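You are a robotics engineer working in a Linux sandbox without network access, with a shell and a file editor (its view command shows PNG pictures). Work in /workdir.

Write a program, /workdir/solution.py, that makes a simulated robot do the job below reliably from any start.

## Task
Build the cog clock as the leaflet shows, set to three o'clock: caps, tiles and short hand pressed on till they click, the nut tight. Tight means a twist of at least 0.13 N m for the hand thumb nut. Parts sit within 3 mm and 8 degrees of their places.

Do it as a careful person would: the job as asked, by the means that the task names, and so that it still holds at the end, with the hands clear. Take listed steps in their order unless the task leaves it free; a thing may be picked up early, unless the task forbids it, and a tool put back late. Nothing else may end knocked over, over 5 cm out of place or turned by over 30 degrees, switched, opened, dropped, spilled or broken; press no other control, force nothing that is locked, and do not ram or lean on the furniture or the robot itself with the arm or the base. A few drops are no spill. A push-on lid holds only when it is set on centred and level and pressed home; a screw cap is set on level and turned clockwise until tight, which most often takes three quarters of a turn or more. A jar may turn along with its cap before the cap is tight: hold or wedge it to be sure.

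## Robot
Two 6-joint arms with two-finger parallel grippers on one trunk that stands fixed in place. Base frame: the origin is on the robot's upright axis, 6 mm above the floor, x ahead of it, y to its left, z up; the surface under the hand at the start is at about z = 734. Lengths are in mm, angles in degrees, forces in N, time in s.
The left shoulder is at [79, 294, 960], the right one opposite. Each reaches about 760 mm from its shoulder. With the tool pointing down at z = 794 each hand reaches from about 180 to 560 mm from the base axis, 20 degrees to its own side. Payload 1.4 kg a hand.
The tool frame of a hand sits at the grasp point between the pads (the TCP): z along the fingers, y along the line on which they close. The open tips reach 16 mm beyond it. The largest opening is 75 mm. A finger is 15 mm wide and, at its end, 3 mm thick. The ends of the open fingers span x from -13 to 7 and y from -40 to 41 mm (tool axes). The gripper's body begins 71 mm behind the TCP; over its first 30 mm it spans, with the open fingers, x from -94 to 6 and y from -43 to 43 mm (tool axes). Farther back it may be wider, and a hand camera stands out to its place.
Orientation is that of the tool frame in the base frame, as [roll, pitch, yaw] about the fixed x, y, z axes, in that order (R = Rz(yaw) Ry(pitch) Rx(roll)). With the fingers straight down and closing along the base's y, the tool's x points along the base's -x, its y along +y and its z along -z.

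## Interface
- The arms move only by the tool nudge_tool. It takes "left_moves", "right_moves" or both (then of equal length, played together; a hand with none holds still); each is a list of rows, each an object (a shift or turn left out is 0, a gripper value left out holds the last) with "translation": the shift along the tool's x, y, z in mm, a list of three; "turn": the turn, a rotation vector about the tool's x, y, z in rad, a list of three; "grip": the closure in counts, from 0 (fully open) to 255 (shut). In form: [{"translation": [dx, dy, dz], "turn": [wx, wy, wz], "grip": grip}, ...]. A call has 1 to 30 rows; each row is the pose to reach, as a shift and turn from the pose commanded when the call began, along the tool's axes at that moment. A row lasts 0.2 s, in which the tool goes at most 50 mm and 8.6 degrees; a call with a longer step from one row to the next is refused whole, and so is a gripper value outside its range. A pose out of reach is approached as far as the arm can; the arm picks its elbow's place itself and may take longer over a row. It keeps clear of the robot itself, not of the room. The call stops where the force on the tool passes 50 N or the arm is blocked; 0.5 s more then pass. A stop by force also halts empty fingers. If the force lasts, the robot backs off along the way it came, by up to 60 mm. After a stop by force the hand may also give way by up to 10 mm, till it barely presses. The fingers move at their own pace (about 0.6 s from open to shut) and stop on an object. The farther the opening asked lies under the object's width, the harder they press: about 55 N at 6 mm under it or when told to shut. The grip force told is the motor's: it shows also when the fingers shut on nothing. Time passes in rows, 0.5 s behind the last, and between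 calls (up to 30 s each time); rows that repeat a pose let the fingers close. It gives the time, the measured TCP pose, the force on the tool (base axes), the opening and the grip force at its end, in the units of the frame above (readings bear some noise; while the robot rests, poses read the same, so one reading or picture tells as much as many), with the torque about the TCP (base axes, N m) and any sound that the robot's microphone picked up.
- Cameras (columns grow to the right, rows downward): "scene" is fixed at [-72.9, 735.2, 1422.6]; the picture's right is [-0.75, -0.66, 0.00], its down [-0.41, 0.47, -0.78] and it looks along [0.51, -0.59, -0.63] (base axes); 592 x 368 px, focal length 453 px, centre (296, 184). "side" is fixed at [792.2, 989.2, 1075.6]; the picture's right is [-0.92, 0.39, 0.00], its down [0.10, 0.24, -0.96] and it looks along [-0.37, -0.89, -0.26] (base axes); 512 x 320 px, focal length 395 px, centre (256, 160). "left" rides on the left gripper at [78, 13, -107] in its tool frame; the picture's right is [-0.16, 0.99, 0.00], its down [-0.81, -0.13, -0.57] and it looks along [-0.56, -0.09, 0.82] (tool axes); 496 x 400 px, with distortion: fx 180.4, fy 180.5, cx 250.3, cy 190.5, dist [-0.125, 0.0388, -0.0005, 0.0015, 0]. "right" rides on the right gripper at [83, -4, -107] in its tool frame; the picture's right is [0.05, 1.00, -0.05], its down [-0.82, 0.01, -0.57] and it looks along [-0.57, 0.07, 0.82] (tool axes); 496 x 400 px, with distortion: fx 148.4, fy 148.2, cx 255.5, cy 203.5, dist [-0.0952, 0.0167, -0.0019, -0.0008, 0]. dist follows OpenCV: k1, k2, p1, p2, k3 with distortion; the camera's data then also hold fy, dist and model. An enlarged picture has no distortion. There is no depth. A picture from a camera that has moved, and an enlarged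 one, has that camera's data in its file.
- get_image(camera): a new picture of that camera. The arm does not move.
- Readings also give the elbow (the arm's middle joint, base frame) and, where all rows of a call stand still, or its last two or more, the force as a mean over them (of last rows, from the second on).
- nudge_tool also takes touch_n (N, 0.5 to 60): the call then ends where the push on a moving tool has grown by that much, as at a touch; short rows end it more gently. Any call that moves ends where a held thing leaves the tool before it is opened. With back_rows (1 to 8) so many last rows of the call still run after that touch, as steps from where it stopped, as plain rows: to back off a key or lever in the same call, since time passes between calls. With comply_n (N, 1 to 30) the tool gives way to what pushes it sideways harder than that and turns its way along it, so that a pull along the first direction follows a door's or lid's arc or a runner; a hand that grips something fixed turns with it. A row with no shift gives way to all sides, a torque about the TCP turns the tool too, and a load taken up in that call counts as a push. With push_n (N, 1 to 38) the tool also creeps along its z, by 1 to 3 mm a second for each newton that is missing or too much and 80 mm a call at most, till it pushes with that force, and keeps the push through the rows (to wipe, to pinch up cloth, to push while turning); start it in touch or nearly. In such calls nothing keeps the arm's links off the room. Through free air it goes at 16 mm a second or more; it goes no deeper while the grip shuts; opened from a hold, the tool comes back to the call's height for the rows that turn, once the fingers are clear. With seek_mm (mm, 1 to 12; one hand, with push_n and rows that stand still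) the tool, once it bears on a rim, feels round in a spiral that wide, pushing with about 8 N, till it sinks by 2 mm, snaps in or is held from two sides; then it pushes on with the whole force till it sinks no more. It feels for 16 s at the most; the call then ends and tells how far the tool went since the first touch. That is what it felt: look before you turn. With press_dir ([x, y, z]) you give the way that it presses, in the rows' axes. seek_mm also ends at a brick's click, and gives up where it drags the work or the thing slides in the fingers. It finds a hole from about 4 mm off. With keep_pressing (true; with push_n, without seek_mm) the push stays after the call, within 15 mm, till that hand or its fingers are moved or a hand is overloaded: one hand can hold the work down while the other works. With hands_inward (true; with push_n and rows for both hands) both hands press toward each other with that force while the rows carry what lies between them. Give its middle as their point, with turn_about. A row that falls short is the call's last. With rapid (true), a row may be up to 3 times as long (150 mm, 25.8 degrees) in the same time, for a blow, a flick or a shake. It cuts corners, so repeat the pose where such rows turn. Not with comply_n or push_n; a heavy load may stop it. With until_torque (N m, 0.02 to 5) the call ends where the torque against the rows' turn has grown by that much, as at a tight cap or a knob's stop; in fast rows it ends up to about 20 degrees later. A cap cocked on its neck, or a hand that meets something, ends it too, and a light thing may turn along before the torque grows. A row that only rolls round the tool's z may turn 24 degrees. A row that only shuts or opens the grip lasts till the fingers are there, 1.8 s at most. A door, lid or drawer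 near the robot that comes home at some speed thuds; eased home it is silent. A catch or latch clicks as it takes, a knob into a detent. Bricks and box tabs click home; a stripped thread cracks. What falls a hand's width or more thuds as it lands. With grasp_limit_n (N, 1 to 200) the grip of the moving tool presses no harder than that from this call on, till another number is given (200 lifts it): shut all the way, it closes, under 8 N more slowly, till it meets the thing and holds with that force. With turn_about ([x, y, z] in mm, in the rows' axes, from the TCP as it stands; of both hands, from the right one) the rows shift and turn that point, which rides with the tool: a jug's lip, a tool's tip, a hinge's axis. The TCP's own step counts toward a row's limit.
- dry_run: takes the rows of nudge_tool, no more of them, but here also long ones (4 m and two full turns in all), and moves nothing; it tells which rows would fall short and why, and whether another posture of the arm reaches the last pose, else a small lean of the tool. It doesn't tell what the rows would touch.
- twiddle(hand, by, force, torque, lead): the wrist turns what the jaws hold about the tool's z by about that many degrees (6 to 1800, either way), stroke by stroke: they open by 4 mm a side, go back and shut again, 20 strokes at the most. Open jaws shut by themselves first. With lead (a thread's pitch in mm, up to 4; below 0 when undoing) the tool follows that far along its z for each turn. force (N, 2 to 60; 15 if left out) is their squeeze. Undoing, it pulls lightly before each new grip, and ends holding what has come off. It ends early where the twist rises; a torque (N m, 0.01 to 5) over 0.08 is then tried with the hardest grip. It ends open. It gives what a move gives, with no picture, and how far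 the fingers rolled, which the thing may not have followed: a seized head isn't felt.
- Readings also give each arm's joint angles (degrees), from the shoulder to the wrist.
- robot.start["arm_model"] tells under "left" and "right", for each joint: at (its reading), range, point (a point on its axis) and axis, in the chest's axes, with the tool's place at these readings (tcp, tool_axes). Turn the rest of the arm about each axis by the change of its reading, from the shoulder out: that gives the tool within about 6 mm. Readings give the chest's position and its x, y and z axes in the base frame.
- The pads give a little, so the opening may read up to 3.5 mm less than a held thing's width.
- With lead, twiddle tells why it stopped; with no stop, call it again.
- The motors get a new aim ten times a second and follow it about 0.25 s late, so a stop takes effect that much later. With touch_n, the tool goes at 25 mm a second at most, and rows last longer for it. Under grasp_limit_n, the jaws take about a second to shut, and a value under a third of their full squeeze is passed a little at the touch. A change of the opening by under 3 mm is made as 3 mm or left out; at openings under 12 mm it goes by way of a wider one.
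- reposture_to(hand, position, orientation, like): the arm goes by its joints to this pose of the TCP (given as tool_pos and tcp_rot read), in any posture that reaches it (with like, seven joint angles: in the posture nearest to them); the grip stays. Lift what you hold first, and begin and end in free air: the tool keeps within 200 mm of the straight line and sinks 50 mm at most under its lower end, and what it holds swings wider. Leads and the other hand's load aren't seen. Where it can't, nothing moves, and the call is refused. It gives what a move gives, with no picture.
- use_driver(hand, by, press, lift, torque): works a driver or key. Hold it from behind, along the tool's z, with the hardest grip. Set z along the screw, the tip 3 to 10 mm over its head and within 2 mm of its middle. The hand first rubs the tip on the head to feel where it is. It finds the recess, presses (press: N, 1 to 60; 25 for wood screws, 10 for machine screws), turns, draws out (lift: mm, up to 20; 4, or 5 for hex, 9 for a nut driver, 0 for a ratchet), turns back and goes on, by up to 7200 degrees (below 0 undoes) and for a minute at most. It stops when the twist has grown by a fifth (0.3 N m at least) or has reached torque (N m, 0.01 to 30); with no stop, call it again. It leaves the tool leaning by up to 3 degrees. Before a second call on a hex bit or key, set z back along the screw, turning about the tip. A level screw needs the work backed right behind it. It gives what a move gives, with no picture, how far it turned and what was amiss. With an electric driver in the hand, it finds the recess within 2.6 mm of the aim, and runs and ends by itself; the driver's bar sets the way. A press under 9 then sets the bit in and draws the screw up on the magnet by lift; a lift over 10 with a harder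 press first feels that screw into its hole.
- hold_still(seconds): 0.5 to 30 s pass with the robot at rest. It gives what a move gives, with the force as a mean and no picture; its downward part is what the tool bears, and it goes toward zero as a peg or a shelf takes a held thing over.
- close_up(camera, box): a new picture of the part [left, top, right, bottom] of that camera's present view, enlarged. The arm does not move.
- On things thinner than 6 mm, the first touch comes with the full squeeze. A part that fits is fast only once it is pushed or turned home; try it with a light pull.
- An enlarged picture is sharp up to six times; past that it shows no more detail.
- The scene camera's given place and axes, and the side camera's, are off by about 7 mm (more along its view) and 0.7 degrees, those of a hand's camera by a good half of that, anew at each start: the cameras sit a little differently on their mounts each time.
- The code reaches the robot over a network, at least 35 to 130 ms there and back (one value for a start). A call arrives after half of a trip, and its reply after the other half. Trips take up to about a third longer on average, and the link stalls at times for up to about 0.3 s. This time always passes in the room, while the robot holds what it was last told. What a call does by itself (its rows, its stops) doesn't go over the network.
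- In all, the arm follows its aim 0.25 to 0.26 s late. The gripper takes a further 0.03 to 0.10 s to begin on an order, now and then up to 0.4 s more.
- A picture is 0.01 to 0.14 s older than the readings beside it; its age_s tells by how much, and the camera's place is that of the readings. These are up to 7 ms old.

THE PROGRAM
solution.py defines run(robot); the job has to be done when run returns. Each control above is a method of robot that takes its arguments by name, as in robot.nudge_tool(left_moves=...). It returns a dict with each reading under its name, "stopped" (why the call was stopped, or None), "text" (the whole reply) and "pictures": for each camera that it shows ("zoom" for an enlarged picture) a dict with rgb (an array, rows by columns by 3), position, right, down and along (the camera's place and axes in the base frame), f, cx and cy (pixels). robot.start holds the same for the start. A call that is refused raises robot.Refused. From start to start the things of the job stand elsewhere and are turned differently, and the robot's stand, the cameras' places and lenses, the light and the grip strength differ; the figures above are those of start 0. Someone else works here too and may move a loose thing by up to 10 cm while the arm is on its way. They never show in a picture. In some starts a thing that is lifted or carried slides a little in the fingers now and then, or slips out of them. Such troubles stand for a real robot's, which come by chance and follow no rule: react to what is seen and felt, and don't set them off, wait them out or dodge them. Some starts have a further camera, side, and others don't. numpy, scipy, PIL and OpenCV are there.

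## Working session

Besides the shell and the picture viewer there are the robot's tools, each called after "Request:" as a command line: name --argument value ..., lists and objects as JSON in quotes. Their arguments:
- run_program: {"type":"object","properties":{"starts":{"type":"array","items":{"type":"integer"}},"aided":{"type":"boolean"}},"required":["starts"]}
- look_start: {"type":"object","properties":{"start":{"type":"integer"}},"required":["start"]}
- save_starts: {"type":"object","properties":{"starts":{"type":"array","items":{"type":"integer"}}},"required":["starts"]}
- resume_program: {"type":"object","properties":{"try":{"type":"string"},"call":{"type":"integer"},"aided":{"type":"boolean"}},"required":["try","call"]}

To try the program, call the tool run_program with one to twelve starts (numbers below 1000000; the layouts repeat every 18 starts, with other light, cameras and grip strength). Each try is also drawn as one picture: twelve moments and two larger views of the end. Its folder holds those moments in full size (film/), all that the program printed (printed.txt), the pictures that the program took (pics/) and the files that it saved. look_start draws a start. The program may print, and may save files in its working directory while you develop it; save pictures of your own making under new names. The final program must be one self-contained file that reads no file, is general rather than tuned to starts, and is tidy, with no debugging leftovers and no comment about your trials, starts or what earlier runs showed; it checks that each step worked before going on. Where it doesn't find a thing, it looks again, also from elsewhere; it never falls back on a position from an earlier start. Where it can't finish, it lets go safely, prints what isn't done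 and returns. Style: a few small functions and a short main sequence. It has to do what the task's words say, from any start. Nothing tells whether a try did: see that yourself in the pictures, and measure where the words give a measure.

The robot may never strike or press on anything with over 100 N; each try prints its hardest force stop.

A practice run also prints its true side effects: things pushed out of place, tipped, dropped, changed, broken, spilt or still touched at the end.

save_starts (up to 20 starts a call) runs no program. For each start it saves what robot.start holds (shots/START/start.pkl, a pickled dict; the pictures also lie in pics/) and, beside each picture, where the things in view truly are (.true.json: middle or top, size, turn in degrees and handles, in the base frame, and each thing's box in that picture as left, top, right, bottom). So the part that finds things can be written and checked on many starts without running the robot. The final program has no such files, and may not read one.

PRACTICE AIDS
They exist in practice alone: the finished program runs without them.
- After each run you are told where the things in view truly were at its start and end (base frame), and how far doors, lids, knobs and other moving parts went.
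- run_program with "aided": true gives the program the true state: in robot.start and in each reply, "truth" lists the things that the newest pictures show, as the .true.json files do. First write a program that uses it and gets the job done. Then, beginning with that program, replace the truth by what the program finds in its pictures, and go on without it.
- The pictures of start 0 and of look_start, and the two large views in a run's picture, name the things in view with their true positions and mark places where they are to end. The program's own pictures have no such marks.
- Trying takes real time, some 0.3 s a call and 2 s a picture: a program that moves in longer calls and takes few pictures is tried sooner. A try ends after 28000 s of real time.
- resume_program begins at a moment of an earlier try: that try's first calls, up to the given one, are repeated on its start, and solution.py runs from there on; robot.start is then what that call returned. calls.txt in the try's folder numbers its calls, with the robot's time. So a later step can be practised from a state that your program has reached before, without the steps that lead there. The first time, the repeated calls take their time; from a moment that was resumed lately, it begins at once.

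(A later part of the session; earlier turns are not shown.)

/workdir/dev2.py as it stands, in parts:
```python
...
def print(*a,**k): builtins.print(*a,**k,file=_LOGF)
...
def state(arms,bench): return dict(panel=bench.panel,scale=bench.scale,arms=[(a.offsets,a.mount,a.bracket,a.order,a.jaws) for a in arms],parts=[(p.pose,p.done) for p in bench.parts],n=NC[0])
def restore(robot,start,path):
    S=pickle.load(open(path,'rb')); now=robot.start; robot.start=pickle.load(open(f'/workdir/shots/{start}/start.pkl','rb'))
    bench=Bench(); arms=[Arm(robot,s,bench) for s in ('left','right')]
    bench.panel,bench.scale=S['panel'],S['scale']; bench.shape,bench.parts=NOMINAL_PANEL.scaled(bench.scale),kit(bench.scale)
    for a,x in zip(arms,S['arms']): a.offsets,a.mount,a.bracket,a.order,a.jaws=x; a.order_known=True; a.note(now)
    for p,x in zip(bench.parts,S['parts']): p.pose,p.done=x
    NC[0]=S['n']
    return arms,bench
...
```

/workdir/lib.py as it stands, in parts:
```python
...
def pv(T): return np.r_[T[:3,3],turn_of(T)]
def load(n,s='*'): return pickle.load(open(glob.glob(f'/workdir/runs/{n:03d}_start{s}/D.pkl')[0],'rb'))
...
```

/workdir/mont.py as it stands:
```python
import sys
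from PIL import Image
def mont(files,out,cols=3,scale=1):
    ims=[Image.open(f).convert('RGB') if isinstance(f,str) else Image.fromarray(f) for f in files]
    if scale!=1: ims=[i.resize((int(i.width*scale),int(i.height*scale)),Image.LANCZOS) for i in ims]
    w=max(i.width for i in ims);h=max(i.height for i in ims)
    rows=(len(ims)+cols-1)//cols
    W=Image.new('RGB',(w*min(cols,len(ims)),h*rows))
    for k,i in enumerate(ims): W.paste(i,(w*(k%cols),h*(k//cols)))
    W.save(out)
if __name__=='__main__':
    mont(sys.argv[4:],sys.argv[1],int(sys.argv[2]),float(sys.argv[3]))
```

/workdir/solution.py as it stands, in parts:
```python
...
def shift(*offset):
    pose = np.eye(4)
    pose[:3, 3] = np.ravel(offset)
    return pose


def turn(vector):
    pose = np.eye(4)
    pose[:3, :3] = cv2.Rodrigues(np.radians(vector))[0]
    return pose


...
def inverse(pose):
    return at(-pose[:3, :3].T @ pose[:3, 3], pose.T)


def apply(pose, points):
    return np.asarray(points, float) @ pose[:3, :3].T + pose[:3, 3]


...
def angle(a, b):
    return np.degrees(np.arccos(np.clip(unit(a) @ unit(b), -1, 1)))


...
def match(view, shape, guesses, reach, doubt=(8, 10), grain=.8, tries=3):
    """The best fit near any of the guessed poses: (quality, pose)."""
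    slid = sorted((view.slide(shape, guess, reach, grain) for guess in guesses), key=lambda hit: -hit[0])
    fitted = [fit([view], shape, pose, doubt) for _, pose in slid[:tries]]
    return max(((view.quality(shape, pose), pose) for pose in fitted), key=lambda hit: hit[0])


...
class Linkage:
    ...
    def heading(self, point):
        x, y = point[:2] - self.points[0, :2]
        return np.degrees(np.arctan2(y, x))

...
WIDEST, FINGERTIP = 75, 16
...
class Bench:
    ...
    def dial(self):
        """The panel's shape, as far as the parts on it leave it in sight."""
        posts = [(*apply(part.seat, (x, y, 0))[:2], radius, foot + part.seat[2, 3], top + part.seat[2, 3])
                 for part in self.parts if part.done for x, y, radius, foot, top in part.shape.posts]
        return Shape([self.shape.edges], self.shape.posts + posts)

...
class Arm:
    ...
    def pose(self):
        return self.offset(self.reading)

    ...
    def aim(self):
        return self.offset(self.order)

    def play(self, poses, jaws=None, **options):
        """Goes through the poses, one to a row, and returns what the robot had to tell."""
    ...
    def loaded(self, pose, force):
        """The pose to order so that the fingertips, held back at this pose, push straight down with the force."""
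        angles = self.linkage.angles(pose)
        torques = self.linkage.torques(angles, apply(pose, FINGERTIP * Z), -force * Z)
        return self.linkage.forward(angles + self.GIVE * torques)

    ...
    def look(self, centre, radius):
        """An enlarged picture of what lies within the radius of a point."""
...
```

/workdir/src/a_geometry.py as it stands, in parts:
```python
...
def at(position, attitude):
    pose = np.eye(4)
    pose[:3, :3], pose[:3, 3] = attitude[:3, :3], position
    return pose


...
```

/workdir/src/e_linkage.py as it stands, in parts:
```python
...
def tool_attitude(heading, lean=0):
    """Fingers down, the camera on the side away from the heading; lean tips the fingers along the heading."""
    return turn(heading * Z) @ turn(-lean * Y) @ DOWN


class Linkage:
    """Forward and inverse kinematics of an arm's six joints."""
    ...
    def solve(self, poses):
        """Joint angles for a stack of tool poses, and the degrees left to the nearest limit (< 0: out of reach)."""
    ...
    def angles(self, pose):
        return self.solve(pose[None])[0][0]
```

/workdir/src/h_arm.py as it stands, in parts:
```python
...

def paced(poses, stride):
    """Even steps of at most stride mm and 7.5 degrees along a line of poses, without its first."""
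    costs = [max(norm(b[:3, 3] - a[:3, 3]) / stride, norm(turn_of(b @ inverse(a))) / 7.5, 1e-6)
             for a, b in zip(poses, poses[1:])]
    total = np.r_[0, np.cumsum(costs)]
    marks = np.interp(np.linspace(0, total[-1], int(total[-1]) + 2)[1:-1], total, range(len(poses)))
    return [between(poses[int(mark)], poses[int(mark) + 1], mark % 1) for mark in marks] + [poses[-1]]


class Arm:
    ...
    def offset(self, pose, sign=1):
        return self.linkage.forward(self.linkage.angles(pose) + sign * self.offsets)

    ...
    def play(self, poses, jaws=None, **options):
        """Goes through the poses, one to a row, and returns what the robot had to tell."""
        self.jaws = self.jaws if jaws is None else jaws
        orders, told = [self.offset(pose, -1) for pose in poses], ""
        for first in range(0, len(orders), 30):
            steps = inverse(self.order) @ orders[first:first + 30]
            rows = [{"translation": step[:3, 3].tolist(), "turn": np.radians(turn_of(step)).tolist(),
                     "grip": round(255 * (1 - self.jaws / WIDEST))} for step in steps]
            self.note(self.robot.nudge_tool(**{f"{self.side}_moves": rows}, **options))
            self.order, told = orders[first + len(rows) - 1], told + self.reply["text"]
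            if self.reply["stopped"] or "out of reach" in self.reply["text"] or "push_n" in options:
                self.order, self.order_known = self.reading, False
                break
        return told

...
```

```bash
cd /workdir && cat dev2.py t7.py lib.py an4.py off.py
```

```text
# ---- development harness (not part of the final file)
import pickle,time,traceback
np.set_printoptions(suppress=True,linewidth=170,precision=2)
import os,builtins
START=int(os.getcwd().split('start')[-1]); _LOGF=open('log.txt','w',buffering=1)
def print(*a,**k): builtins.print(*a,**k,file=_LOGF)
D=[];TAG=['']
_look=Arm.look
def _logged(s,centre,radius):
    v=_look(s,centre,radius)
    D.append(dict(tag=TAG[0],side=s.side,rgb=v.image.astype(np.uint8),f=v.focal,cx=v.centre[0]+.5,cy=v.centre[1]+.5,pose=v.pose,clear=np.packbits(v.clear),centre=np.array(centre),radius=radius,t=s.reply['time'],tool=s.pose,opening=s.opening,hold=s.hold,part=s.part and s.part.name,panel=s.bench.panel,scale=s.bench.scale,n=NC[0]))
    v.index=len(D)-1
    return v
Arm.look=_logged
NC=[0];RT=[0.]
class Counting:
    def __init__(s,r): s._r=r; s.start=r.start; s.Refused=r.Refused
    def __getattr__(s,n):
        f=getattr(s._r,n)
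        def g(**k):
            t=time.time()
            try: return f(**k)
            finally: NC[0]+=1; RT[0]+=time.time()-t
        return g
def extra(r):
    t=r if isinstance(r,str) else r['text']
    return ' | '.join(l for l in t.split('\n') if not l.startswith(('left_','right_','chest','time','left joints','right joints','stops so far')))
def pv(T): return np.r_[T[:3,3],turn_of(T)]
def run(robot):
    t=time.time()
    try: main(Counting(robot))
    except Exception: print(traceback.format_exc()[-900:])
    print('calls',NC[0],'real %.0f s, in calls %.0f'%(time.time()-t,RT[0]))
    pickle.dump(D,open('D.pkl','wb'))
def state(arms,bench): return dict(panel=bench.panel,scale=bench.scale,arms=[(a.offsets,a.mount,a.bracket,a.order,a.jaws) for a in arms],parts=[(p.pose,p.done) for p in bench.parts],n=NC[0])
def restore(robot,start,path):
    S=pickle.load(open(path,'rb')); now=robot.start; robot.start=pickle.load(open(f'/workdir/shots/{start}/start.pkl','rb'))
    bench=Bench(); arms=[Arm(robot,s,bench) for s in ('left','right')]
    bench.panel,bench.scale=S['panel'],S['scale']; bench.shape,bench.parts=NOMINAL_PANEL.scaled(bench.scale),kit(bench.scale)
    for a,x in zip(arms,S['arms']): a.offsets,a.mount,a.bracket,a.order,a.jaws=x; a.order_known=True; a.note(now)
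    for p,x in zip(bench.parts,S['parts']): p.pose,p.done=x
    NC[0]=S['n']
    return arms,bench
def from_truth(bench,start):
    import json,os
    T={}
    for c in ['scene','left','right','side']:
        f=f'/workdir/shots/{start}/pics/000_{c}.true.json'
        if os.path.exists(f):
            for t in json.load(open(f))['things']: T[(t['name'],tuple(t['centre']))]=t
    T=list(T.values())
    for p in bench.parts:
        key={'tile IX':'nine','tile VI':'six','tile III':'three','tile XII':'twelve'}.get(p.name,p.name.split()[0])
        for t in T:
            if key in t['name'].split():
                T.remove(t); e=p.shape.edges
                p.pose=at((*t['centre'][:2],t['foot_top_z'][0]),turn(t['yaw']*Z))@shift(-(e[:,0].max()+e[:,0].min())/2,0,0); break
import os
START=int(os.getcwd().split('start')[-1]); rng=np.random.default_rng(START); LOG=[]
_extra=extra
def extra(t): return ' | '.join(x for x in _extra(t).split(' | ') if 'joints allow' not in x)
def err(arm,pose): return apply(arm.pose,12*Z)-apply(pose,12*Z)
def droop(arm,tag): LOG.append(dict(k='droop',tag=tag,side=arm.side,q=arm.linkage.angles(arm.order),e=arm.linkage.angles(arm.reading)-arm.linkage.angles(arm.order)))
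def pick(arm,part,g):
    bench=arm.bench; TAG[0]='pick'
    arm.travel(shift(0,0,22)@part.pose@g,jaws=width(part,g)+12)
    r=norm(part.shape.edges[:,:2]).max()+22
    v=arm.look(apply(part.pose,5*Z),r)
    q,P=match(v,part.shape,[part.pose@turn(a*Z) for a in (-4,-2,0,2,4)],18,doubt=(2,3))
    print(part.name,arm.side,'lean %.0f'%angle(g[:3,2],-Z),'seen %.2f'%q,pv(P)[:3]-pv(part.pose)[:3],'over ground %.1f'%(P[2,3]-bench.ground(P[:3,3]))); part.pose=P
    if q<.3: raise Setback('gone')
    T=part.pose@g
    arm.settle(T); print('  down',err(arm,T),arm.force)
    arm.play([arm.aim]*2,jaws=0); arm.part,arm.hold=part,inverse(arm.pose)@part.pose; arm.hold[1,3]=0
    print('  open',arm.opening,extra(arm.reply)); part.pose=None
    arm.glide(arm.within_reach(shift(0,0,20)@arm.aim)); held(arm,1)
def held(arm,say=0):
    part=arm.part; TAG[0]='held'; r=norm(part.shape.edges[:,:2]).max()+10
    v=arm.look(apply(arm.pose@arm.hold,5*Z),r); tool=v.pose@inverse(arm.mount)
    q,P=match(v,part.shape,[tool@arm.hold],5,doubt=(3,1.5)); h=inverse(tool)@P
    if say or q<.35: print('  held %.2f'%q,h[:3,3]-arm.hold[:3,3],turn_of(h@inverse(arm.hold)))
    arm.hold=h; return v,P
def sight(arm):
    v,P=held(arm); b=arm.bench; TAG[0]='panel'; w=arm.look(b.panel[:3,3],150)
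    for u in (v,w): u.cover(apply(P,arm.part.shape.edges[:,:3]))
    sh=b.dial(); q,pan=match(w,sh,[b.panel],8,(1,3)); pan=fit([v,w],sh,pan,(1,3),(4,2))
    if q<.35: print('  panel %.2f'%q,pv(pan)-pv(b.panel))
    return pan,P
def stir(arm,a,b,mode):
    n=10; qs=[arm.linkage.angles(between(a,b,(i+1)/n)) for i in range(n)]
    if mode=='B': qs=[q+1.3*arm.LAG*(-1)**i*np.array([1,1,1,1,1,0])*np.array([(-1)**(i//3),1,1,1,(-1)**(i//3),0]) for i,q in enumerate(qs)]
    if mode=='C': qs=[q+1.7*arm.LAG*[0,0,0,np.cos(i*1.4),np.sin(i*1.4),0] for i,q in enumerate(qs)]
    return arm.play([arm.linkage.forward(q) for q in qs]+[b])
def insert(arm,part):
    b=arm.bench; seat=inverse(b.panel)@best_turn(arm,b.panel@part.seat,2) if part.round else part.seat
    arm.travel(b.panel@seat@shift(0,0,part.pin+7)@inverse(arm.hold),settle=True); droop(arm,'travel')
    pan,P=sight(arm); modes=list(rng.permutation(list('ABC')))+['C']*5
    deep=min(part.pin,7)
    for k,mode in enumerate(modes):
        if part.kind=='nut' and k<3: continue
        off=polar(1.5,rng.uniform(0,7,1))[0]*(k<3)
        goal=lambda z:pan@seat@shift(*off,z)@inverse(arm.hold)
        arm.settle(goal(part.pin+3.5)); droop(arm,'hover'); G=goal(part.pin-deep); pan,P=sight(arm); e0=pv(inverse(pan@seat)@P)
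        t=stir(arm,arm.aim,G,mode); pan1,P=sight(arm); e1=pv(inverse(pan1@seat)@P); ok=e1[2]<part.pin-2
        print('  ',mode,e0[:3],'->',e1,'F %.0f'%arm.force[2],'IN' if ok else 'out',extra(t)); LOG.append(dict(k='try',part=part.name,mode=mode,e0=e0,e1=e1,ok=ok,pin=part.pin,off=off,cam=(inverse(pan@seat)@arm.pose@arm.mount)[:3,3]))
        if (ok and k>=2) or 'click' in t or part.kind=='nut': break
        arm.glide(goal(part.pin+5),4)
    else: raise Setback('no luck')
    if part.kind=='nut': pickle.dump(dict(state(ARMS,b),hold=arm.hold,side=arm.side,pan=pan),open('N.pkl','wb')); return
    t=arm.glide(pan@seat@inverse(arm.hold),3); base=arm.aim
    for f in (0,10,20,28,35) if part.clicks else (0,8):
        if f: t=arm.play([between(arm.aim,arm.loaded(base,f),s) for s in (.33,.67,1)])
        pan1,P=sight(arm); print('   press',f,pv(inverse(pan1@seat)@P),arm.force,extra(t))
        if 'click' in t or arm.reply['stopped']: break
    arm.play([between(arm.aim,base,.5),base]); arm.play([base]*2,jaws=arm.opening+11); arm.part=None
    arm.glide(arm.within_reach(shift(0,0,20)@arm.aim),8); TAG[0]='after'; v=arm.look(apply(pan@seat,5*Z),norm(part.shape.edges[:,:2]).max()+15); w=arm.look(b.panel[:3,3],150)
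    part.pose=b.panel@seat; part.done=True; pan=match(w,b.dial(),[b.panel],8,(1,3))[1]
    q,P=match(v,part.shape,[P],5,doubt=(3,4)); print('  after %.2f'%q,pv(inverse(pan@seat)@P),'cam',(inverse(pan@seat)@v.pose)[:3,3])
def main(robot):
    global ARMS
    bench=Bench(); ARMS=arms=[Arm(robot,s,bench) for s in ('left','right')]
    calibrate(arms,bench); from_truth(bench,START); last=None
    todo={4:[13,14,15],22:[13,14,15],5:[13,14,15],23:[9,10,11],6:[3,6,1],7:[9,12,10],3:[13,14,15],2:[2,5,8],0:[5,2,12],8:[12,9,13]}[START]
    try:
        for i in todo:
            part=bench.parts[i]; c,arm,g=direct_plan(arms,part,part.pose)
            if c==np.inf: print(part.name,'no plan'); continue
            if last not in (None,arm): park(last)
            last=arm
            try: pick(arm,part,g)
            except Setback as e: print(e); continue
            insert(arm,part)
    finally: pickle.dump(LOG,open('L.pkl','wb'))
import glob
for _f in sorted(glob.glob('/workdir/src/*.py')): exec(compile(open(_f).read(),_f,'exec'))
import pickle
from mont import mont
from tr import truth,short
np.set_printoptions(suppress=True,linewidth=170,precision=2)
def draw(v,items,k=1,text=''):
    im=cv2.resize(v.image.astype(np.uint8),None,fx=k,fy=k,interpolation=cv2.INTER_CUBIC)
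    m=cv2.resize(v.clear,None,fx=k,fy=k,interpolation=cv2.INTER_NEAREST); im[(m>0)&(cv2.erode(m,np.ones((3,3)))==0)]=(255,0,255)
    for sh,T in items:
        for u in (v.edges(sh,T)[1]+.5)*k: im[int(u[1]):int(u[1])+1+(k>1),int(u[0]):int(u[0])+1+(k>1)]=(0,255,0)
    cv2.putText(im,text,(4,16),0,.5,(255,255,0),1,cv2.LINE_AA)
    return im
def view_of(d):
    v=View(d,d['pose']); v.clear=np.unpackbits(d['clear'])[:v.clear.size].reshape(v.clear.shape); return v
def pv(T): return np.r_[T[:3,3],turn_of(T)]
def load(n,s='*'): return pickle.load(open(glob.glob(f'/workdir/runs/{n:03d}_start{s}/D.pkl')[0],'rb'))
def refit(obs,par,keys,reaches=(8,6,6,4,4,3,3,3,2,2,2)):
    """obs: list of [view, maker(par)->Shape, pose]; fits par[keys] and all poses"""
    for reach in reaches:
        m=len(keys); n=m+6*len(obs); H=np.diag([1.]*m+[.05]*(n-m)); b=np.zeros(n); st=[]
        for g,(v,mk,P) in enumerate(obs):
            sh=mk(par); off,w,sl=v.offsets(sh,P,reach); pts=v.edges(sh,P)[0]
            idx=norm(apply(P,sh.edges[:,:3])[None]-pts[:,None]).argmin(1); J=np.zeros((len(pts),n))
            for j,k in enumerate(keys):
                e2=mk({**par,k:par[k]+1e-5}).edges
                if len(e2)==len(sh.edges): J[:,j]=((e2-sh.edges)[idx,:3]@P[:3,:3].T*sl[:,3:]).sum(1)/1e-5
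            J[:,m+6*g:][:,:6]=sl; H+=J.T@(J*w[:,None]); b+=J.T@(w*off); st.append(np.median(abs(off)))
        x=np.linalg.solve(H,b)
        for j,k in enumerate(keys): par[k]+=x[j]
        for g,o in enumerate(obs): y=x[m+6*g:]; o[2]=at(o[2][:3,3]+y[3:6],turn(y[:3])@o[2])
    print({k:round(float(v),2) for k,v in par.items()},np.array(st)); return par
from lib import *
import sys
D=load(int(sys.argv[1]),sys.argv[2])
if len(sys.argv)==3: print(' '.join(f"{i}:{d['tag']}" for i,d in enumerate(D)))
else:
    I=[int(a) for a in sys.argv[3:]]
    mont([draw(view_of(D[i]),[],text=f"{i} {D[i]['tag']} t{D[i]['t']:.0f}") for i in I],'v/a.png',4,.7 if len(I)>3 else 1)
from lib import *
import time
exec('def from_truth'+open('/workdir/dev2.py').read().split('def from_truth')[1])
PANELS={}
def setup(st):
    class R: start=pickle.load(open(f'/workdir/shots/{st}/start.pkl','rb'))
    b=Bench(); arms=[Arm(R,s,b) for s in ('left','right')]
    T=truth(st); t=[t for s in (st%18,st%18+18) for t in truth(s) if t['name']=='clock panel']
    b.scale=[x['size'][0] for x in T if x['name'].startswith('long')][0]/102; z=np.median([x['foot_top_z'][0] for x in T])+28*b.scale
    b.panel=at((*t[0]['centre'][:2],z),turn(t[0]['yaw']*Z))@shift(0,-8,0) if t else at((*PANELS[st%18][:2],z),turn(PANELS[st%18][2]*Z))
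    b.shape,b.parts=NOMINAL_PANEL.scaled(b.scale),kit(b.scale); from_truth(b,st); return arms,b
PANELS.update({1:(484,170,-83.3),3:(454,124,-87.7),4:(432,48,-95),5:(407,-9,-94),8:(512,72,-85.4)})
if __name__=='__main__':
  for st in range(18):
    try: arms,b=setup(st)
    except Exception as e: print(st,repr(e)); continue
    t=time.time(); out=[]
    for p in b.parts:
        if p.pose is None: out.append('?'); continue
        c,a,g=direct_plan(arms,p,p.pose); out.append('%s%.0f/%.0f'%(a.side[0],c,angle(g[:3,2],-Z)) if c<99 else '--'); p.pose=b.panel@p.seat
    print(st,b.panel[:2,3].round(),' '.join(out),'%.1fs'%(time.time()-t))
```

```bash
cd /workdir && cat mont.py tr.py t5.py && python an4.py 11 0 && ls runs runs/011_start0 && nproc && free -g
```

```text
import sys
from PIL import Image
def mont(files,out,cols=3,scale=1):
    ims=[Image.open(f).convert('RGB') if isinstance(f,str) else Image.fromarray(f) for f in files]
    if scale!=1: ims=[i.resize((int(i.width*scale),int(i.height*scale)),Image.LANCZOS) for i in ims]
    w=max(i.width for i in ims);h=max(i.height for i in ims)
    rows=(len(ims)+cols-1)//cols
    W=Image.new('RGB',(w*min(cols,len(ims)),h*rows))
    for k,i in enumerate(ims): W.paste(i,(w*(k%cols),h*(k//cols)))
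    W.save(out)
if __name__=='__main__':
    mont(sys.argv[4:],sys.argv[1],int(sys.argv[2]),float(sys.argv[3]))
import pickle,numpy as np,json,os
def truth(s):
    T={}
    for c in ['scene','left','right','side']:
        f=f'shots/{s}/pics/000_{c}.true.json'
        if os.path.exists(f):
            for t in json.load(open(f))['things']:
                T[(t['name'],tuple(t['centre']))]=t
    return list(T.values())
def short(n):
    return n.replace('number ','').replace(' cog wheel','').replace(' clock hand','').replace(' tile','').replace('arbor ','').replace('hand thumb ','').replace('clock ','')
def state(arms,bench): return dict(panel=bench.panel,scale=bench.scale,arms=[(a.offsets,a.mount,a.bracket,a.order,a.jaws) for a in arms],parts=[(p.pose,p.done) for p in bench.parts],n=NC[0])
def grip(part,phi,lean,gap=.8):
    s,c=np.sin(np.radians(lean)),np.cos(np.radians(lean)); x=np.clip(lean/8-1,-6,4)
    return shift(0,0,part.collar+gap+max((5-x)*s,(-8-x)*s))@tool_attitude(phi,lean)@shift(-x,0,-FINGERTIP)
def main(robot):
    bench=Bench(); arms=[Arm(robot,s,bench) for s in ('left','right')]
    calibrate(arms,bench)
    print(pv(bench.panel),bench.scale,arms[1].reply['time'])
    for a in arms: print(a.offsets,pv(a.mount@inverse(a.bracket)))
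    pickle.dump(state(arms,bench),open('S.pkl','wb'))
    for arm,xs in zip(arms,((-330,-170,0),(170,330))):
        for i,x in enumerate(xs):
            for y in (-130,110)[::(-1)**i]:
                c=apply(bench.panel,(x,y*(1.4 if x==0 else 1),-28)); P=arm.viewpoints(c,290)
                if not len(P): print('no view',x,y); continue
                arm.travel(P[0],jaws=0); TAG[0]='wide'; arm.look(c,230)
                TAG[0]='tile'
                R=(arm.pose@arm.mount)[:3,:3]
                for u,w in itertools.product((-1,1),(-1,1)): arm.look(c+R@[u*85,w*68,0],115)
        park(arm)
    TAG[0]='leaflet'; arm=arms[0]; arm.travel(arm.within_reach(at(apply(bench.panel,(0,-60,130)),tool_attitude(0,70)))); arm.look(apply(bench.panel,(0,300,110)),260)
0: 1: 2: 3: 4: 5: 6: 7: 8: 9: 10: 11: 12: 13: 14: 15: 16: 17: 18: 19: 20: 21: 22: 23: 24:wide 25:tile 26:tile 27:tile 28:tile 29:wide 30:tile 31:tile 32:tile 33:tile 34:wide 35:tile 36:tile 37:tile 38:tile 39:wide 40:tile 41:tile 42:tile 43:tile 44:wide 45:tile 46:tile 47:tile 48:tile 49:wide 50:tile 51:tile 52:tile 53:tile 54:wide 55:tile 56:tile 57:tile 58:tile 59:wide 60:tile 61:tile 62:tile 63:tile 64:wide 65:tile 66:tile 67:tile 68:tile 69:wide 70:tile 71:tile 72:tile 73:tile 74:leaflet
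runs:
002_start0
004_start0
005_start6
006_start27
006_start9
007_start9
008_start9
009_start4
010_start0
010_start1
010_start2
010_start3
011_start0
011_start2
011_start3
011_start4
011_start5
011_start8
012_start4
013_start0
013_start2
013_start22
013_start23
013_start3
013_start4
013_start6
013_start8
014_start0
014_start1

runs/011_start0:
D.pkl
S.pkl
calls.txt
film
film.png
pics
printed.txt
solution.py
2
               total        used        free      shared  buff/cache   available
Mem:               3           0           3           0           0           3
Swap:              0           0           0
```

View /workdir/start0/pics/000_scene.png

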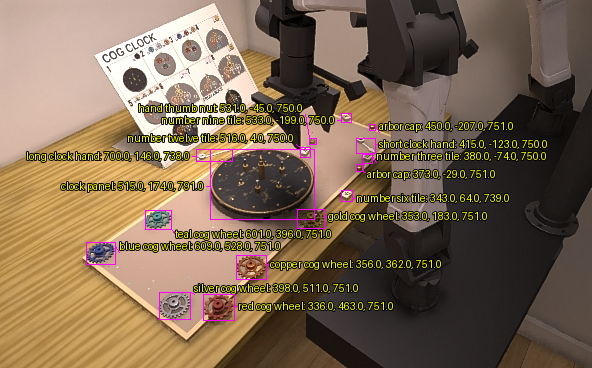

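```bash
cd /workdir && cat > an10.py <<'E'
from lib import *
ims=[]
for s in (0,2,3,4,5,8):
    d=[d for d in load(11,s) if d['tag']=='leaflet']
    if d: ims.append(d[0]['rgb']); print(s,d[0]['rgb'].shape)
mont(ims,'v/a.png',3,1)
E
python an10.py
```

```text
0 (394, 496, 3)
2 (394, 496, 3)
3 (394, 496, 3)
4 (394, 496, 3)
5 (394, 496, 3)
8 (394, 496, 3)
```

View /workdir/v/a.png

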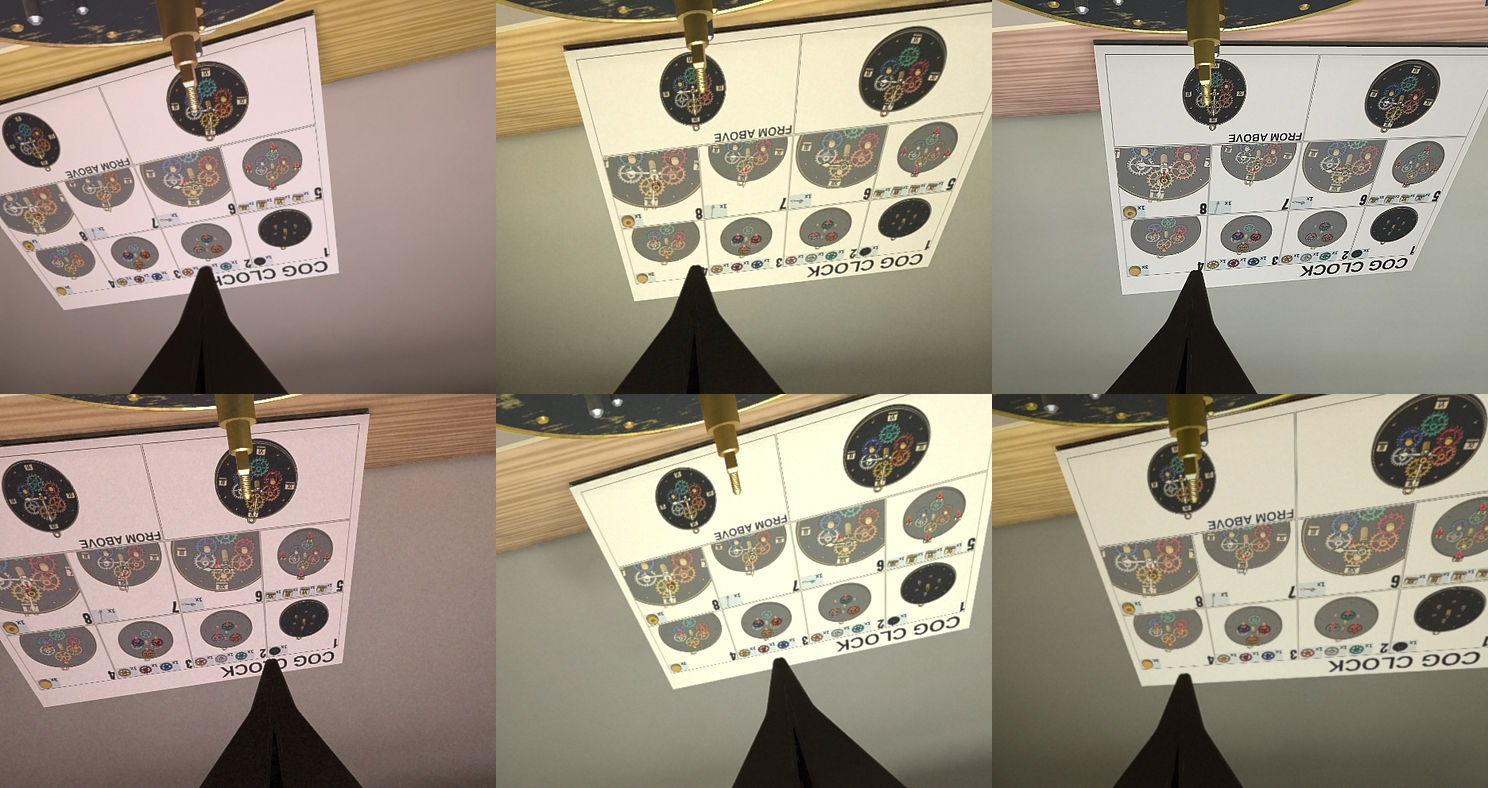

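```bash
cd /workdir && tail -5 runs/013_start22/calls.txt | cut -c1-300; tail -12 runs/013_start22/printed.txt | cut -c1-250; python - <<'E'
from lib import *
N=pickle.load(open('runs/013_start22/N.pkl','rb'))
print(pv(N['hold']),pv(N['pan']),pv(N['panel']),N['n'],N['scale'])
S=pickle.load(open('shots/22/start.pkl','rb'))
L=Linkage(S['arm_model']['right'],S['chest position'])
print(L.angles(N['arms'][1][3]),pv(N['arms'][1][3]),L.low,L.high,L.points)
for z in (760,800,850):
  for lean in (0,10,20,30,40):
    print(z,lean,[ (r,int(L.solve(at((60+r,-300,z),tool_attitude(0,lean))[None])[0][0][2])) for r in range(400,680,30)])
E
```

```text
148 198.8 s close_up
149 199.0 s close_up
150 202.1 s nudge_tool
151 202.2 s close_up
152 202.4 s close_up
   B [ 3.47  0.27 22.82] -> [ 3.69 -0.7  15.34  1.48 -1.02 -0.04] F 7 out 
   C [ 4.44  1.08 22.34] -> [ 1.34  0.94 11.42  0.5   0.02 -0.05] F -1 IN 
   A [ 0.3  -1.66 15.47] -> [ 0.34 -0.27  5.15  0.54  0.3  -0.11] F -2 IN 
   press 0 [ 0.42 -0.18  4.27  0.78  0.25 -0.13] [-0.1  0.3  1.1] 
   press 8 [ 0.61  0.32 -0.13  0.12  0.21  0.02] [5.2 4.2 8.3] heard: snap
  after 0.16 [ 1.29  0.54 -0.39  0.54  0.97  0.7 ] cam [-65.58 -75.06 139.16]
nut right lean 10 seen 0.59 [1.83 0.73 2.6 ] over ground 0.1
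  down [ 0.41 -0.17  0.89] [-1.6 -2.   0.6]
  open 15.1 
  held 0.51 [-0.93 -0.24  1.09] [ 0.51 -0.   -0.16]
   C [ 0.43 -1.53 12.17] -> [-0.52  1.55  6.   -1.29 -0.34 -0.24] F 2 out 
calls 152 real 304 s, in calls 287
[  -0.71   -0.19   20.3  -105.24 -137.62    6.99] [425.53  51.99 784.17   0.11   0.03 -94.8 ] [427.74  53.24 784.05   0.     0.   -94.94] 152 0.9835884916479052
[41.99 63.53 33.86 73.64 89.68  9.41] [427.32  41.7  861.47 -48.25 165.03   6.28] [-148.  -88.    2.  -88.    2. -118.] [173. 118. 175.  88. 178. 118.] [[  59.9  -299.9   919.  ]
 [  79.85 -299.89  959.9 ]
 [  79.89 -299.83 1223.93]
 [ 324.88 -299.89 1283.96]
 [ 364.35 -299.93 1209.89]
 [ 324.82 -299.94 1174.65]]
760 0 [(400, 82), (430, 69), (460, 53), (490, 19), (520, 13), (550, 13), (580, 13), (610, 13), (640, 13), (670, 13)]
760 10 [(400, 97), (430, 87), (460, 75), (490, 60), (520, 39), (550, 13), (580, 13), (610, 13), (640, 13), (670, 13)]
760 20 [(400, 110), (430, 101), (460, 91), (490, 80), (520, 67), (550, 49), (580, 13), (610, 13), (640, 13), (670, 13)]
760 30 [(400, 122), (430, 114), (460, 105), (490, 95), (520, 85), (550, 72), (580, 57), (610, 33), (640, 13), (670, 13)]
760 40 [(400, 133), (430, 125), (460, 117), (490, 108), (520, 99), (550, 88), (580, 77), (610, 62), (640, 43), (670, 13)]
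800 0 [(400, 80), (430, 67), (460, 49), (490, 13), (520, 13), (550, 13), (580, 13), (610, 13), (640, 13), (670, 13)]
800 10 [(400, 95), (430, 84), (460, 72), (490, 57), (520, 33), (550, 13), (580, 13), (610, 13), (640, 13), (670, 13)]
800 20 [(400, 108), (430, 99), (460, 89), (490, 78), (520, 64), (550, 46), (580, 13), (610, 13), (640, 13), (670, 13)]
800 30 [(400, 121), (430, 112), (460, 103), (490, 94), (520, 83), (550, 70), (580, 55), (610, 26), (640, 13), (670, 13)]
800 40 [(400, 132), (430, 124), (460, 116), (490, 107), (520, 98), (550, 87), (580, 75), (610, 61), (640, 40), (670, 13)]
850 0 [(400, 75), (430, 61), (460, 41), (490, 13), (520, 13), (550, 13), (580, 13), (610, 13), (640, 13), (670, 13)]
850 10 [(400, 90), (430, 79), (460, 66), (490, 50), (520, 13), (550, 13), (580, 13), (610, 13), (640, 13), (670, 13)]
850 20 [(400, 104), (430, 95), (460, 84), (490, 73), (520, 58), (550, 36), (580, 13), (610, 13), (640, 13), (670, 13)]
850 30 [(400, 116), (430, 108), (460, 99), (490, 89), (520, 78), (550, 65), (580, 48), (610, 13), (640, 13), (670, 13)]
850 40 [(400, 128), (430, 120), (460, 112), (490, 104), (520, 94), (550, 84), (580, 71), (610, 56), (640, 31), (670, 13)]
```

```bash
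cd /workdir && cat > t9.py <<'E'
_extra=extra
def extra(t): return ' | '.join(x for x in _extra(t).split(' | ') if 'joints allow' not in x)
def main(robot):
    path='/workdir/runs/013_start22/N.pkl'; N=pickle.load(open(path,'rb'))
    arms,b=restore(robot,22,path); arm=arms[1]; nut=b.parts[15]; b.panel=N['pan']
    P=arm.pose@N['hold']
    def tq(): return np.array(arm.reply['right_wrist_torque'])
    def see(P,tag):
        TAG[0]='nut'; v=arm.look(apply(P,5*Z),22); w=arm.look(b.panel[:3,3],150)
        q,P=match(v,nut.shape,[P],5,doubt=(3,3)); qp,pan=match(w,b.dial(),[b.panel@turn(a*Z) for a in range(-12,13,2)],8,(1,3))
        if qp>.2: b.panel=pan
        print(tag,'t %.0f'%arm.reply['time'],'q %.2f %.2f'%(q,qp),pv(inverse(pan@nut.seat)@P)[:3],'tilt %.1f'%angle(P[:3,2],pan[:3,2]),'pan',pv(pan)[[0,1,5]],'F',arm.force,'T',tq(),'open',arm.opening); return P
    P=see(P,'start')
    a0=arm.aim; c=(arm.aim@N['hold'])[:3,3]
    rows=[arm.loaded(shift(c)@turn(-a*Z)@shift(-c)@a0,4) for a in np.arange(0,31,5)]
    print(extra(arm.play(rows))); P=see(P,'first')
    h=arm.linkage.heading(c)
    for k in range(14):
        arm.play([arm.aim]*2,jaws=26); P=see(P,'open')
        c=apply(b.panel@nut.seat,[0,0,(inverse(b.panel@nut.seat)@P)[2,3]])
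        def g(a): return shift(c)@shift(0,0,3.5)@tool_attitude(h+a,22)@shift(-1.7,0,-FINGERTIP)
        now=np.degrees(np.arctan2(*(-arm.aim[1::-1,0])))-h
        arm.play([g(a) for a in np.linspace(now,50,16)[1:]]+[g(50)]); 
        arm.play([g(50)]*2,jaws=0,grasp_limit_n=15); t0=tq(); print('   closed',arm.opening,arm.reply['right_gripper_force'],arm.force,t0)
        t=arm.play([arm.loaded(g(a),4) for a in np.linspace(50,-50,14)],until_torque=.1); print('   ',extra(t),arm.reply['stopped'])
        P=see(P,'turned')
        if arm.reply['stopped'] or 'torque' in extra(t): break
    pickle.dump(dict(state(arms,b),P=P),open('N.pkl','wb'))
E
cat src/*.py dev2.py t9.py > solution.py
```

```text
(no output)
```

Request:
resume_program --try "013_start22" --call 152

```text
start 22: the program ran to its end; ended at 209 s after 9 calls; force stops 0; side effects: the hand isn't clear of cogs long; picture: runs/015_start22/film.png
truly, at the start (base frame, mm): copper cog wheel middle [284.0, 198.0, 759.0], turned -7.0 degrees; silver cog wheel middle [461.0, 314.0, 760.0], turned -56.0 degrees; teal cog wheel middle [576.0, 400.0, 757.0], turned -21.0 degrees; gold cog wheel middle [431.0, 240.0, 760.0], turned 98.0 degrees; red cog wheel middle [433.0, 421.0, 756.0], turned 88.0 degrees; blue cog wheel middle [534.0, 305.0, 760.0], turned 34.0 degrees; long clock hand middle [507.0, -265.0, 758.0], turned -23.0 degrees; arbor cap middle [382.0, -219.0, 759.0], turned 50.0 degrees; arbor cap middle [267.0, -160.0, 759.0], turned -123.0 degrees; arbor cap middle [272.0, 47.0, 759.0], turned -126.0 degrees; number twelve tile middle [286.0, 87.0, 759.0], turned -51.0 degrees; number three tile middle [284.0, -268.0, 759.0], turned 143.0 degrees; number six tile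 middle [412.0, -324.0, 754.0], turned 81.0 degrees; number nine tile middle [354.0, -102.0, 759.0], turned 109.0 degrees; short clock hand middle [317.0, -314.0, 758.0], turned -80.0 degrees; hand thumb nut middle [257.0, -223.0, 759.0], turned 139.0 degrees
truly, at the end (base frame, mm): copper cog wheel middle [284.0, 198.0, 759.0], turned -7.0 degrees; silver cog wheel middle [461.0, 314.0, 760.0], turned -56.0 degrees; teal cog wheel middle [576.0, 401.0, 757.0], turned -20.0 degrees; gold cog wheel middle [431.0, 240.0, 760.0], turned 98.0 degrees; red cog wheel middle [434.0, 422.0, 756.0], turned 88.0 degrees; blue cog wheel middle [534.0, 305.0, 760.0], turned 34.0 degrees; long clock hand middle [465.0, 42.0, 829.0], turned -5.0 degrees; arbor cap middle [382.0, -219.0, 759.0], turned 50.0 degrees; arbor cap middle [267.0, -160.0, 759.0], turned -123.0 degrees; arbor cap middle [272.0, 47.0, 759.0], turned -126.0 degrees; number twelve tile middle [286.0, 87.0, 759.0], turned -51.0 degrees; number three tile middle [284.0, -268.0, 759.0], turned 143.0 degrees; number six tile middle [411.0, -324.0, 754.0], turned 82.0 degrees; number nine tile middle [354.0, -102.0, 759.0], turned 109.0 degrees; short clock hand middle [429.0, 24.0, 825.0], turned -95.0 degrees; hand thumb nut middle [431.0, 46.0, 847.0], turned 79.0 degrees
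```

```bash
cd /workdir; cat runs/015_start22/log.txt; python an4.py 15 22 0 2 3 4
```

```text
start t 202 q 0.55 0.43 [ 1.06 -1.1   5.73] tilt 1.2 pan [426.84  51.89 -94.9 ] F [-7.2 -6.1  1.7] T [ 0.02 -0.14  0.  ] open 15.1

first t 205 q 0.52 0.46 [ 0.04 -1.53  5.89] tilt 1.4 pan [426.9   51.19 -94.99] F [-6.8 -6.   6.2] T [-0.01 -0.07  0.07] open 15.1
open t 208 q 0.49 0.45 [ 0.56 -3.02  7.19] tilt 0.6 pan [426.75  51.93 -94.9 ] F [-7.5 -6.9 -0.6] T [ 0.03 -0.05  0.06] open 26.0
Traceback (most recent call last):
  File "solution.py", line 956, in run
    try: main(Counting(robot))
         ~~~~^^^^^^^^^^^^^^^^^
  File "solution.py", line 1005, in main
    arm.play([g(a) for a in np.linspace(now,50,16)[1:]]+[g(50)]);
    ~~~~~~~~^^^^^^^^^^^^^^^^^^^^^^^^^^^^^^^^^^^^^^^^^^^^^^^^^^^^
  File "solution.py", line 682, in play
    self.note(self.robot.nudge_tool(**{f"{self.side}_moves": rows}, **options))
              ~~~~~~~~~~~~~~~~~~~~~^^^^^^^^^^^^^^^^^^^^^^^^^^^^^^^^^^^^^^^^^^^
  File "solution.py", line 947, in g
    try: return f(**k)
                ~^^^^^
Refused: row 1 steps farther than a row can; nothing moved

calls 161 real 16 s, in calls 15
```

View /workdir/v/a.png

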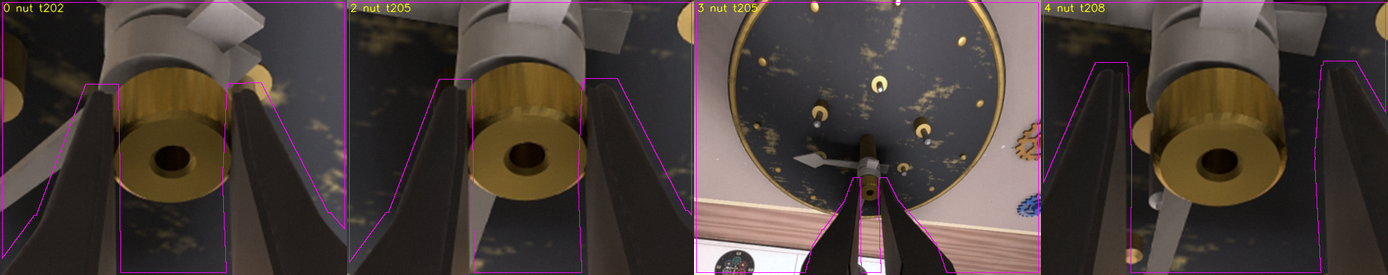

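```bash
cd /workdir && python - <<'E'
s=open('src/h_arm.py').read()
s=s.replace("""        orders, told = [self.offset(pose, -1) for pose in poses], ""
""","""        marks, told = [self.order] + [self.offset(pose, -1) for pose in poses], ""
        orders = [order for pair in zip(marks, marks[1:]) for order in paced(pair, 48, 8.3)]
""")
s=s.replace('''def paced(poses, stride):
    """Even steps of at most stride mm and 7.5 degrees along''','''def paced(poses, stride, sweep=7.5):
    """Even steps of at most stride mm and sweep degrees along''').replace("/ 7.5, 1e-6)","/ sweep, 1e-6)")
open('src/h_arm.py','w').write(s)
E
cat src/*.py dev2.py t9.py > solution.py
```

```text
(no output)
```

Request:
resume_program --try "013_start22" --call 152

```text
start 22: the program ran to its end; ended at 384 s after 117 calls; force stops 0; side effects: cogs nut is still touched; picture: runs/016_start22/film.png
truly, at the start (base frame, mm): copper cog wheel middle [284.0, 198.0, 759.0], turned -7.0 degrees; silver cog wheel middle [461.0, 314.0, 760.0], turned -56.0 degrees; teal cog wheel middle [576.0, 400.0, 757.0], turned -21.0 degrees; gold cog wheel middle [431.0, 240.0, 760.0], turned 98.0 degrees; red cog wheel middle [433.0, 421.0, 756.0], turned 88.0 degrees; blue cog wheel middle [534.0, 305.0, 760.0], turned 34.0 degrees; long clock hand middle [507.0, -265.0, 758.0], turned -23.0 degrees; arbor cap middle [382.0, -219.0, 759.0], turned 50.0 degrees; arbor cap middle [267.0, -160.0, 759.0], turned -123.0 degrees; arbor cap middle [272.0, 47.0, 759.0], turned -126.0 degrees; number twelve tile middle [286.0, 87.0, 759.0], turned -51.0 degrees; number three tile middle [284.0, -268.0, 759.0], turned 143.0 degrees; number six tile middle [412.0, -324.0,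 754.0], turned 81.0 degrees; number nine tile middle [354.0, -102.0, 759.0], turned 109.0 degrees; short clock hand middle [317.0, -314.0, 758.0], turned -80.0 degrees; hand thumb nut middle [257.0, -223.0, 759.0], turned 139.0 degrees
truly, at the end (base frame, mm): copper cog wheel middle [283.0, 198.0, 759.0], turned -7.0 degrees; silver cog wheel middle [461.0, 314.0, 760.0], turned -56.0 degrees; teal cog wheel middle [576.0, 401.0, 757.0], turned -20.0 degrees; gold cog wheel middle [431.0, 240.0, 760.0], turned 98.0 degrees; red cog wheel middle [434.0, 422.0, 756.0], turned 88.0 degrees; blue cog wheel middle [534.0, 305.0, 760.0], turned 34.0 degrees; long clock hand middle [467.0, 42.0, 831.0], turned -6.0 degrees; arbor cap middle [382.0, -219.0, 759.0], turned 50.0 degrees; arbor cap middle [267.0, -160.0, 759.0], turned -123.0 degrees; arbor cap middle [272.0, 47.0, 759.0], turned -126.0 degrees; number twelve tile middle [286.0, 87.0, 759.0], turned -51.0 degrees; number three tile middle [284.0, -268.0, 759.0], turned 143.0 degrees; number six tile middle [411.0, -325.0, 753.0], turned 83.0 degrees; number nine tile middle [354.0, -102.0, 759.0], turned 109.0 degrees; short clock hand middle [431.0, 23.0, 825.0], turned -95.0 degrees; hand thumb nut middle [433.0, 45.0, 844.0], turned 142.0 degrees
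```

```bash
cd /workdir; cat runs/016_start22/log.txt
```

```text
start t 202 q 0.55 0.43 [ 1.05 -1.14  5.77] tilt 1.2 pan [426.63  52.2  -94.92] F [-7.1 -7.   1.9] T [-0.01 -0.12 -0.03] open 15.1

first t 205 q 0.53 0.46 [ 0.42 -1.92  6.21] tilt 1.4 pan [426.87  51.58 -95.  ] F [ 4.9  3.9 10.2] T [-0.22  0.22  0.08] open 15.1
open t 208 q 0.50 0.45 [ 0.58 -2.71  6.89] tilt 0.8 pan [426.51  52.09 -94.88] F [-6.9 -6.1 -0.6] T [ 0.05 -0.02  0.06] open 26.0
   closed 16.0 9.9 [-0.9 -0.4  1.1] [-0.04  0.05 -0.05]
     None
turned t 218 q 0.51 0.45 [ 0.22 -1.62  5.08] tilt 1.2 pan [425.54  52.94 -94.69] F [-5.7 -6.8  2.6] T [ 0.01 -0.01  0.06] open 16.0
open t 221 q 0.51 0.45 [ 0.13 -3.37  6.38] tilt 0.3 pan [426.27  53.19 -94.57] F [-0.9 -1.5  0.3] T [0.02 0.03 0.  ] open 25.8
   closed 15.4 16.4 [-3.5 -2.9  1.9] [-0.05 -0.06 -0.03]
     None
turned t 231 q 0.50 0.44 [ 0.28 -1.42  4.99] tilt 1.1 pan [425.98  53.35 -94.65] F [-2.4 -3.6  3.5] T [-0.06 -0.03  0.05] open 15.1
open t 233 q 0.51 0.44 [ 0.19 -2.11  5.4 ] tilt 1.0 pan [426.12  53.48 -94.55] F [-6.4 -7.4 -1.1] T [ 0.02 -0.04  0.04] open 26.3
   closed 15.4 15.1 [5.5 3.3 5.4] [-0.09  0.1  -0.03]
     None
turned t 244 q 0.50 0.45 [ 0.08 -1.22  4.4 ] tilt 1.2 pan [425.69  53.49 -94.6 ] F [-4.8 -4.7  3.6] T [-0.06  0.04  0.13] open 15.4
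open t 246 q 0.51 0.45 [ 0.1  -2.17  5.12] tilt 0.8 pan [426.4   53.2  -94.66] F [-2.8 -3.5  0.1] T [ 0.   -0.03  0.02] open 25.5
   closed 15.7 13.4 [-7.9 -5.3  0.1] [-0.04 -0.09 -0.1 ]
     None
turned t 256 q 0.51 0.44 [-0.05 -1.96  4.65] tilt 1.1 pan [426.21  53.32 -94.67] F [-5.1 -5.8  4.1] T [-0.07  0.    0.07] open 15.7
open t 258 q 0.50 0.44 [ 0.31 -4.35  6.12] tilt 0.3 pan [426.42  53.74 -94.64] F [2.1 1.4 1.6] T [-0.04 -0.05  0.02] open 25.8
   closed 15.7 11.5 [5.3 4.3 4.1] [-0.05 -0.01 -0.02]
     None
turned t 268 q 0.51 0.44 [ 0.06 -3.88  6.01] tilt 0.0 pan [426.13  53.34 -94.69] F [-4.1 -5.2  2.2] T [ 0.08 -0.04  0.01] open 15.7
open t 270 q 0.53 0.44 [ 0.21 -4.16  6.03] tilt 0.2 pan [426.24  53.49 -94.66] F [-1.2 -2.6  1.4] T [-0.01 -0.07  0.02] open 25.8
   closed 15.4 10.9 [3.  2.2 2.9] [-0.02 -0.03  0.  ]
     None
turned t 281 q 0.52 0.44 [ 0.16 -3.    5.14] tilt 0.4 pan [426.31  53.67 -94.63] F [-5.3 -6.2 -0.1] T [0.07 0.04 0.12] open 15.4
open t 283 q 0.53 0.44 [ 0.17 -3.78  5.54] tilt 0.1 pan [426.36  53.66 -94.64] F [ 0.5 -0.8  1.5] T [-0.05 -0.05  0.06] open 25.5
   closed 15.7 12.5 [5.9 4.5 4.6] [-0.05  0.   -0.06]
     None
turned t 294 q 0.49 0.44 [ 0.03 -3.06  4.73] tilt 0.5 pan [426.16  53.42 -94.65] F [-4.  -5.   1.7] T [0.02 0.01 0.11] open 15.7
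open t 296 q 0.50 0.44 [ 0.12 -3.82  5.43] tilt 0.1 pan [426.69  53.38 -94.68] F [1.1 0.8 1. ] T [-0.02  0.05  0.05] open 25.8
   closed 16.0 11.8 [-8.2 -5.5 -1.1] [ 0.01 -0.08 -0.06]
     None
turned t 306 q 0.50 0.44 [ 0.16 -3.82  5.45] tilt 0.4 pan [426.23  53.48 -94.63] F [-5.3 -6.8  4.2] T [-0.07  0.02  0.07] open 16.0
open t 308 q 0.51 0.45 [ 0.14 -4.14  5.42] tilt 0.2 pan [426.79  53.2  -94.65] F [-4.1 -5.1  0. ] T [ 0.02 -0.03  0.01] open 25.8
   closed 15.7 11.7 [5.1 4.9 3.6] [-0.04 -0.02 -0.11]
     None
turned t 318 q 0.51 0.44 [ 0.48 -3.88  4.75] tilt 0.2 pan [426.35  53.5  -94.76] F [-2.4 -3.5  1.4] T [-0.04 -0.02  0.04] open 15.7
open t 320 q 0.51 0.44 [ 0.3  -4.33  5.23] tilt 0.2 pan [426.77  53.75 -94.64] F [2.  1.2 1.4] T [0.02 0.01 0.04] open 25.8
   closed 15.4 9.9 [1.2 1.1 0.9] [-0.04 -0.05 -0.04]
     None
turned t 330 q 0.50 0.44 [ 0.22 -3.38  4.76] tilt 0.2 pan [426.11  53.37 -94.72] F [-4.9 -5.9  2.1] T [ 0.01 -0.03  0.09] open 15.4
open t 333 q 0.53 0.44 [ 0.25 -3.95  5.11] tilt 0.2 pan [426.91  53.11 -94.64] F [-0.7 -0.4  0.1] T [ 0.02  0.01 -0.01] open 25.5
   closed 15.7 12.6 [5.8 4.9 5.3] [-0.07  0.04 -0.01]
     None
turned t 344 q 0.51 0.43 [ 0.38 -3.67  4.78] tilt 0.2 pan [426.59  53.41 -94.74] F [-3.6 -6.2  2.1] T [-0.03  0.03  0.06] open 15.7
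open t 347 q 0.53 0.44 [ 0.34 -4.09  4.93] tilt 0.1 pan [427.27  53.18 -94.73] F [ 0.  -1.  -0.2] T [-0.01 -0.01  0.05] open 25.8
   closed 16.0 12.1 [2.  0.8 0.8] [ 0.    0.02 -0.03]
     None
turned t 357 q 0.51 0.44 [ 0.28 -4.05  4.73] tilt 0.1 pan [427.05  53.56 -94.78] F [-4.5 -5.8  2.9] T [-0.05 -0.02  0.06] open 16.0
open t 360 q 0.53 0.44 [ 0.27 -4.24  4.87] tilt 0.1 pan [427.84  53.32 -94.65] F [-0.1 -0.8  0. ] T [ 0.   -0.03 -0.01] open 25.8
   closed 15.4 15.6 [-3.2 -3.6  1.3] [-0.05  0.11 -0.07]
     None
turned t 370 q 0.53 0.44 [ 0.32 -4.21  4.85] tilt 0.0 pan [427.38  53.78 -94.79] F [-4.3 -6.3  3. ] T [-0.01 -0.02  0.09] open 15.4
open t 373 q 0.53 0.45 [ 0.25 -4.45  4.84] tilt 0.1 pan [428.24  53.46 -94.66] F [-1.  -1.6  0.2] T [-0.01  0.01  0.01] open 26.3
   closed 15.4 16.2 [-7.1 -5.5  1.1] [-0.03 -0.14 -0.07]
     None
turned t 383 q 0.52 0.45 [ 0.38 -4.68  4.74] tilt 0.3 pan [428.11  53.7  -94.77] F [-5.1 -6.1  2.4] T [-0.03  0.02  0.03] open 15.4
calls 269 real 398 s, in calls 383
```

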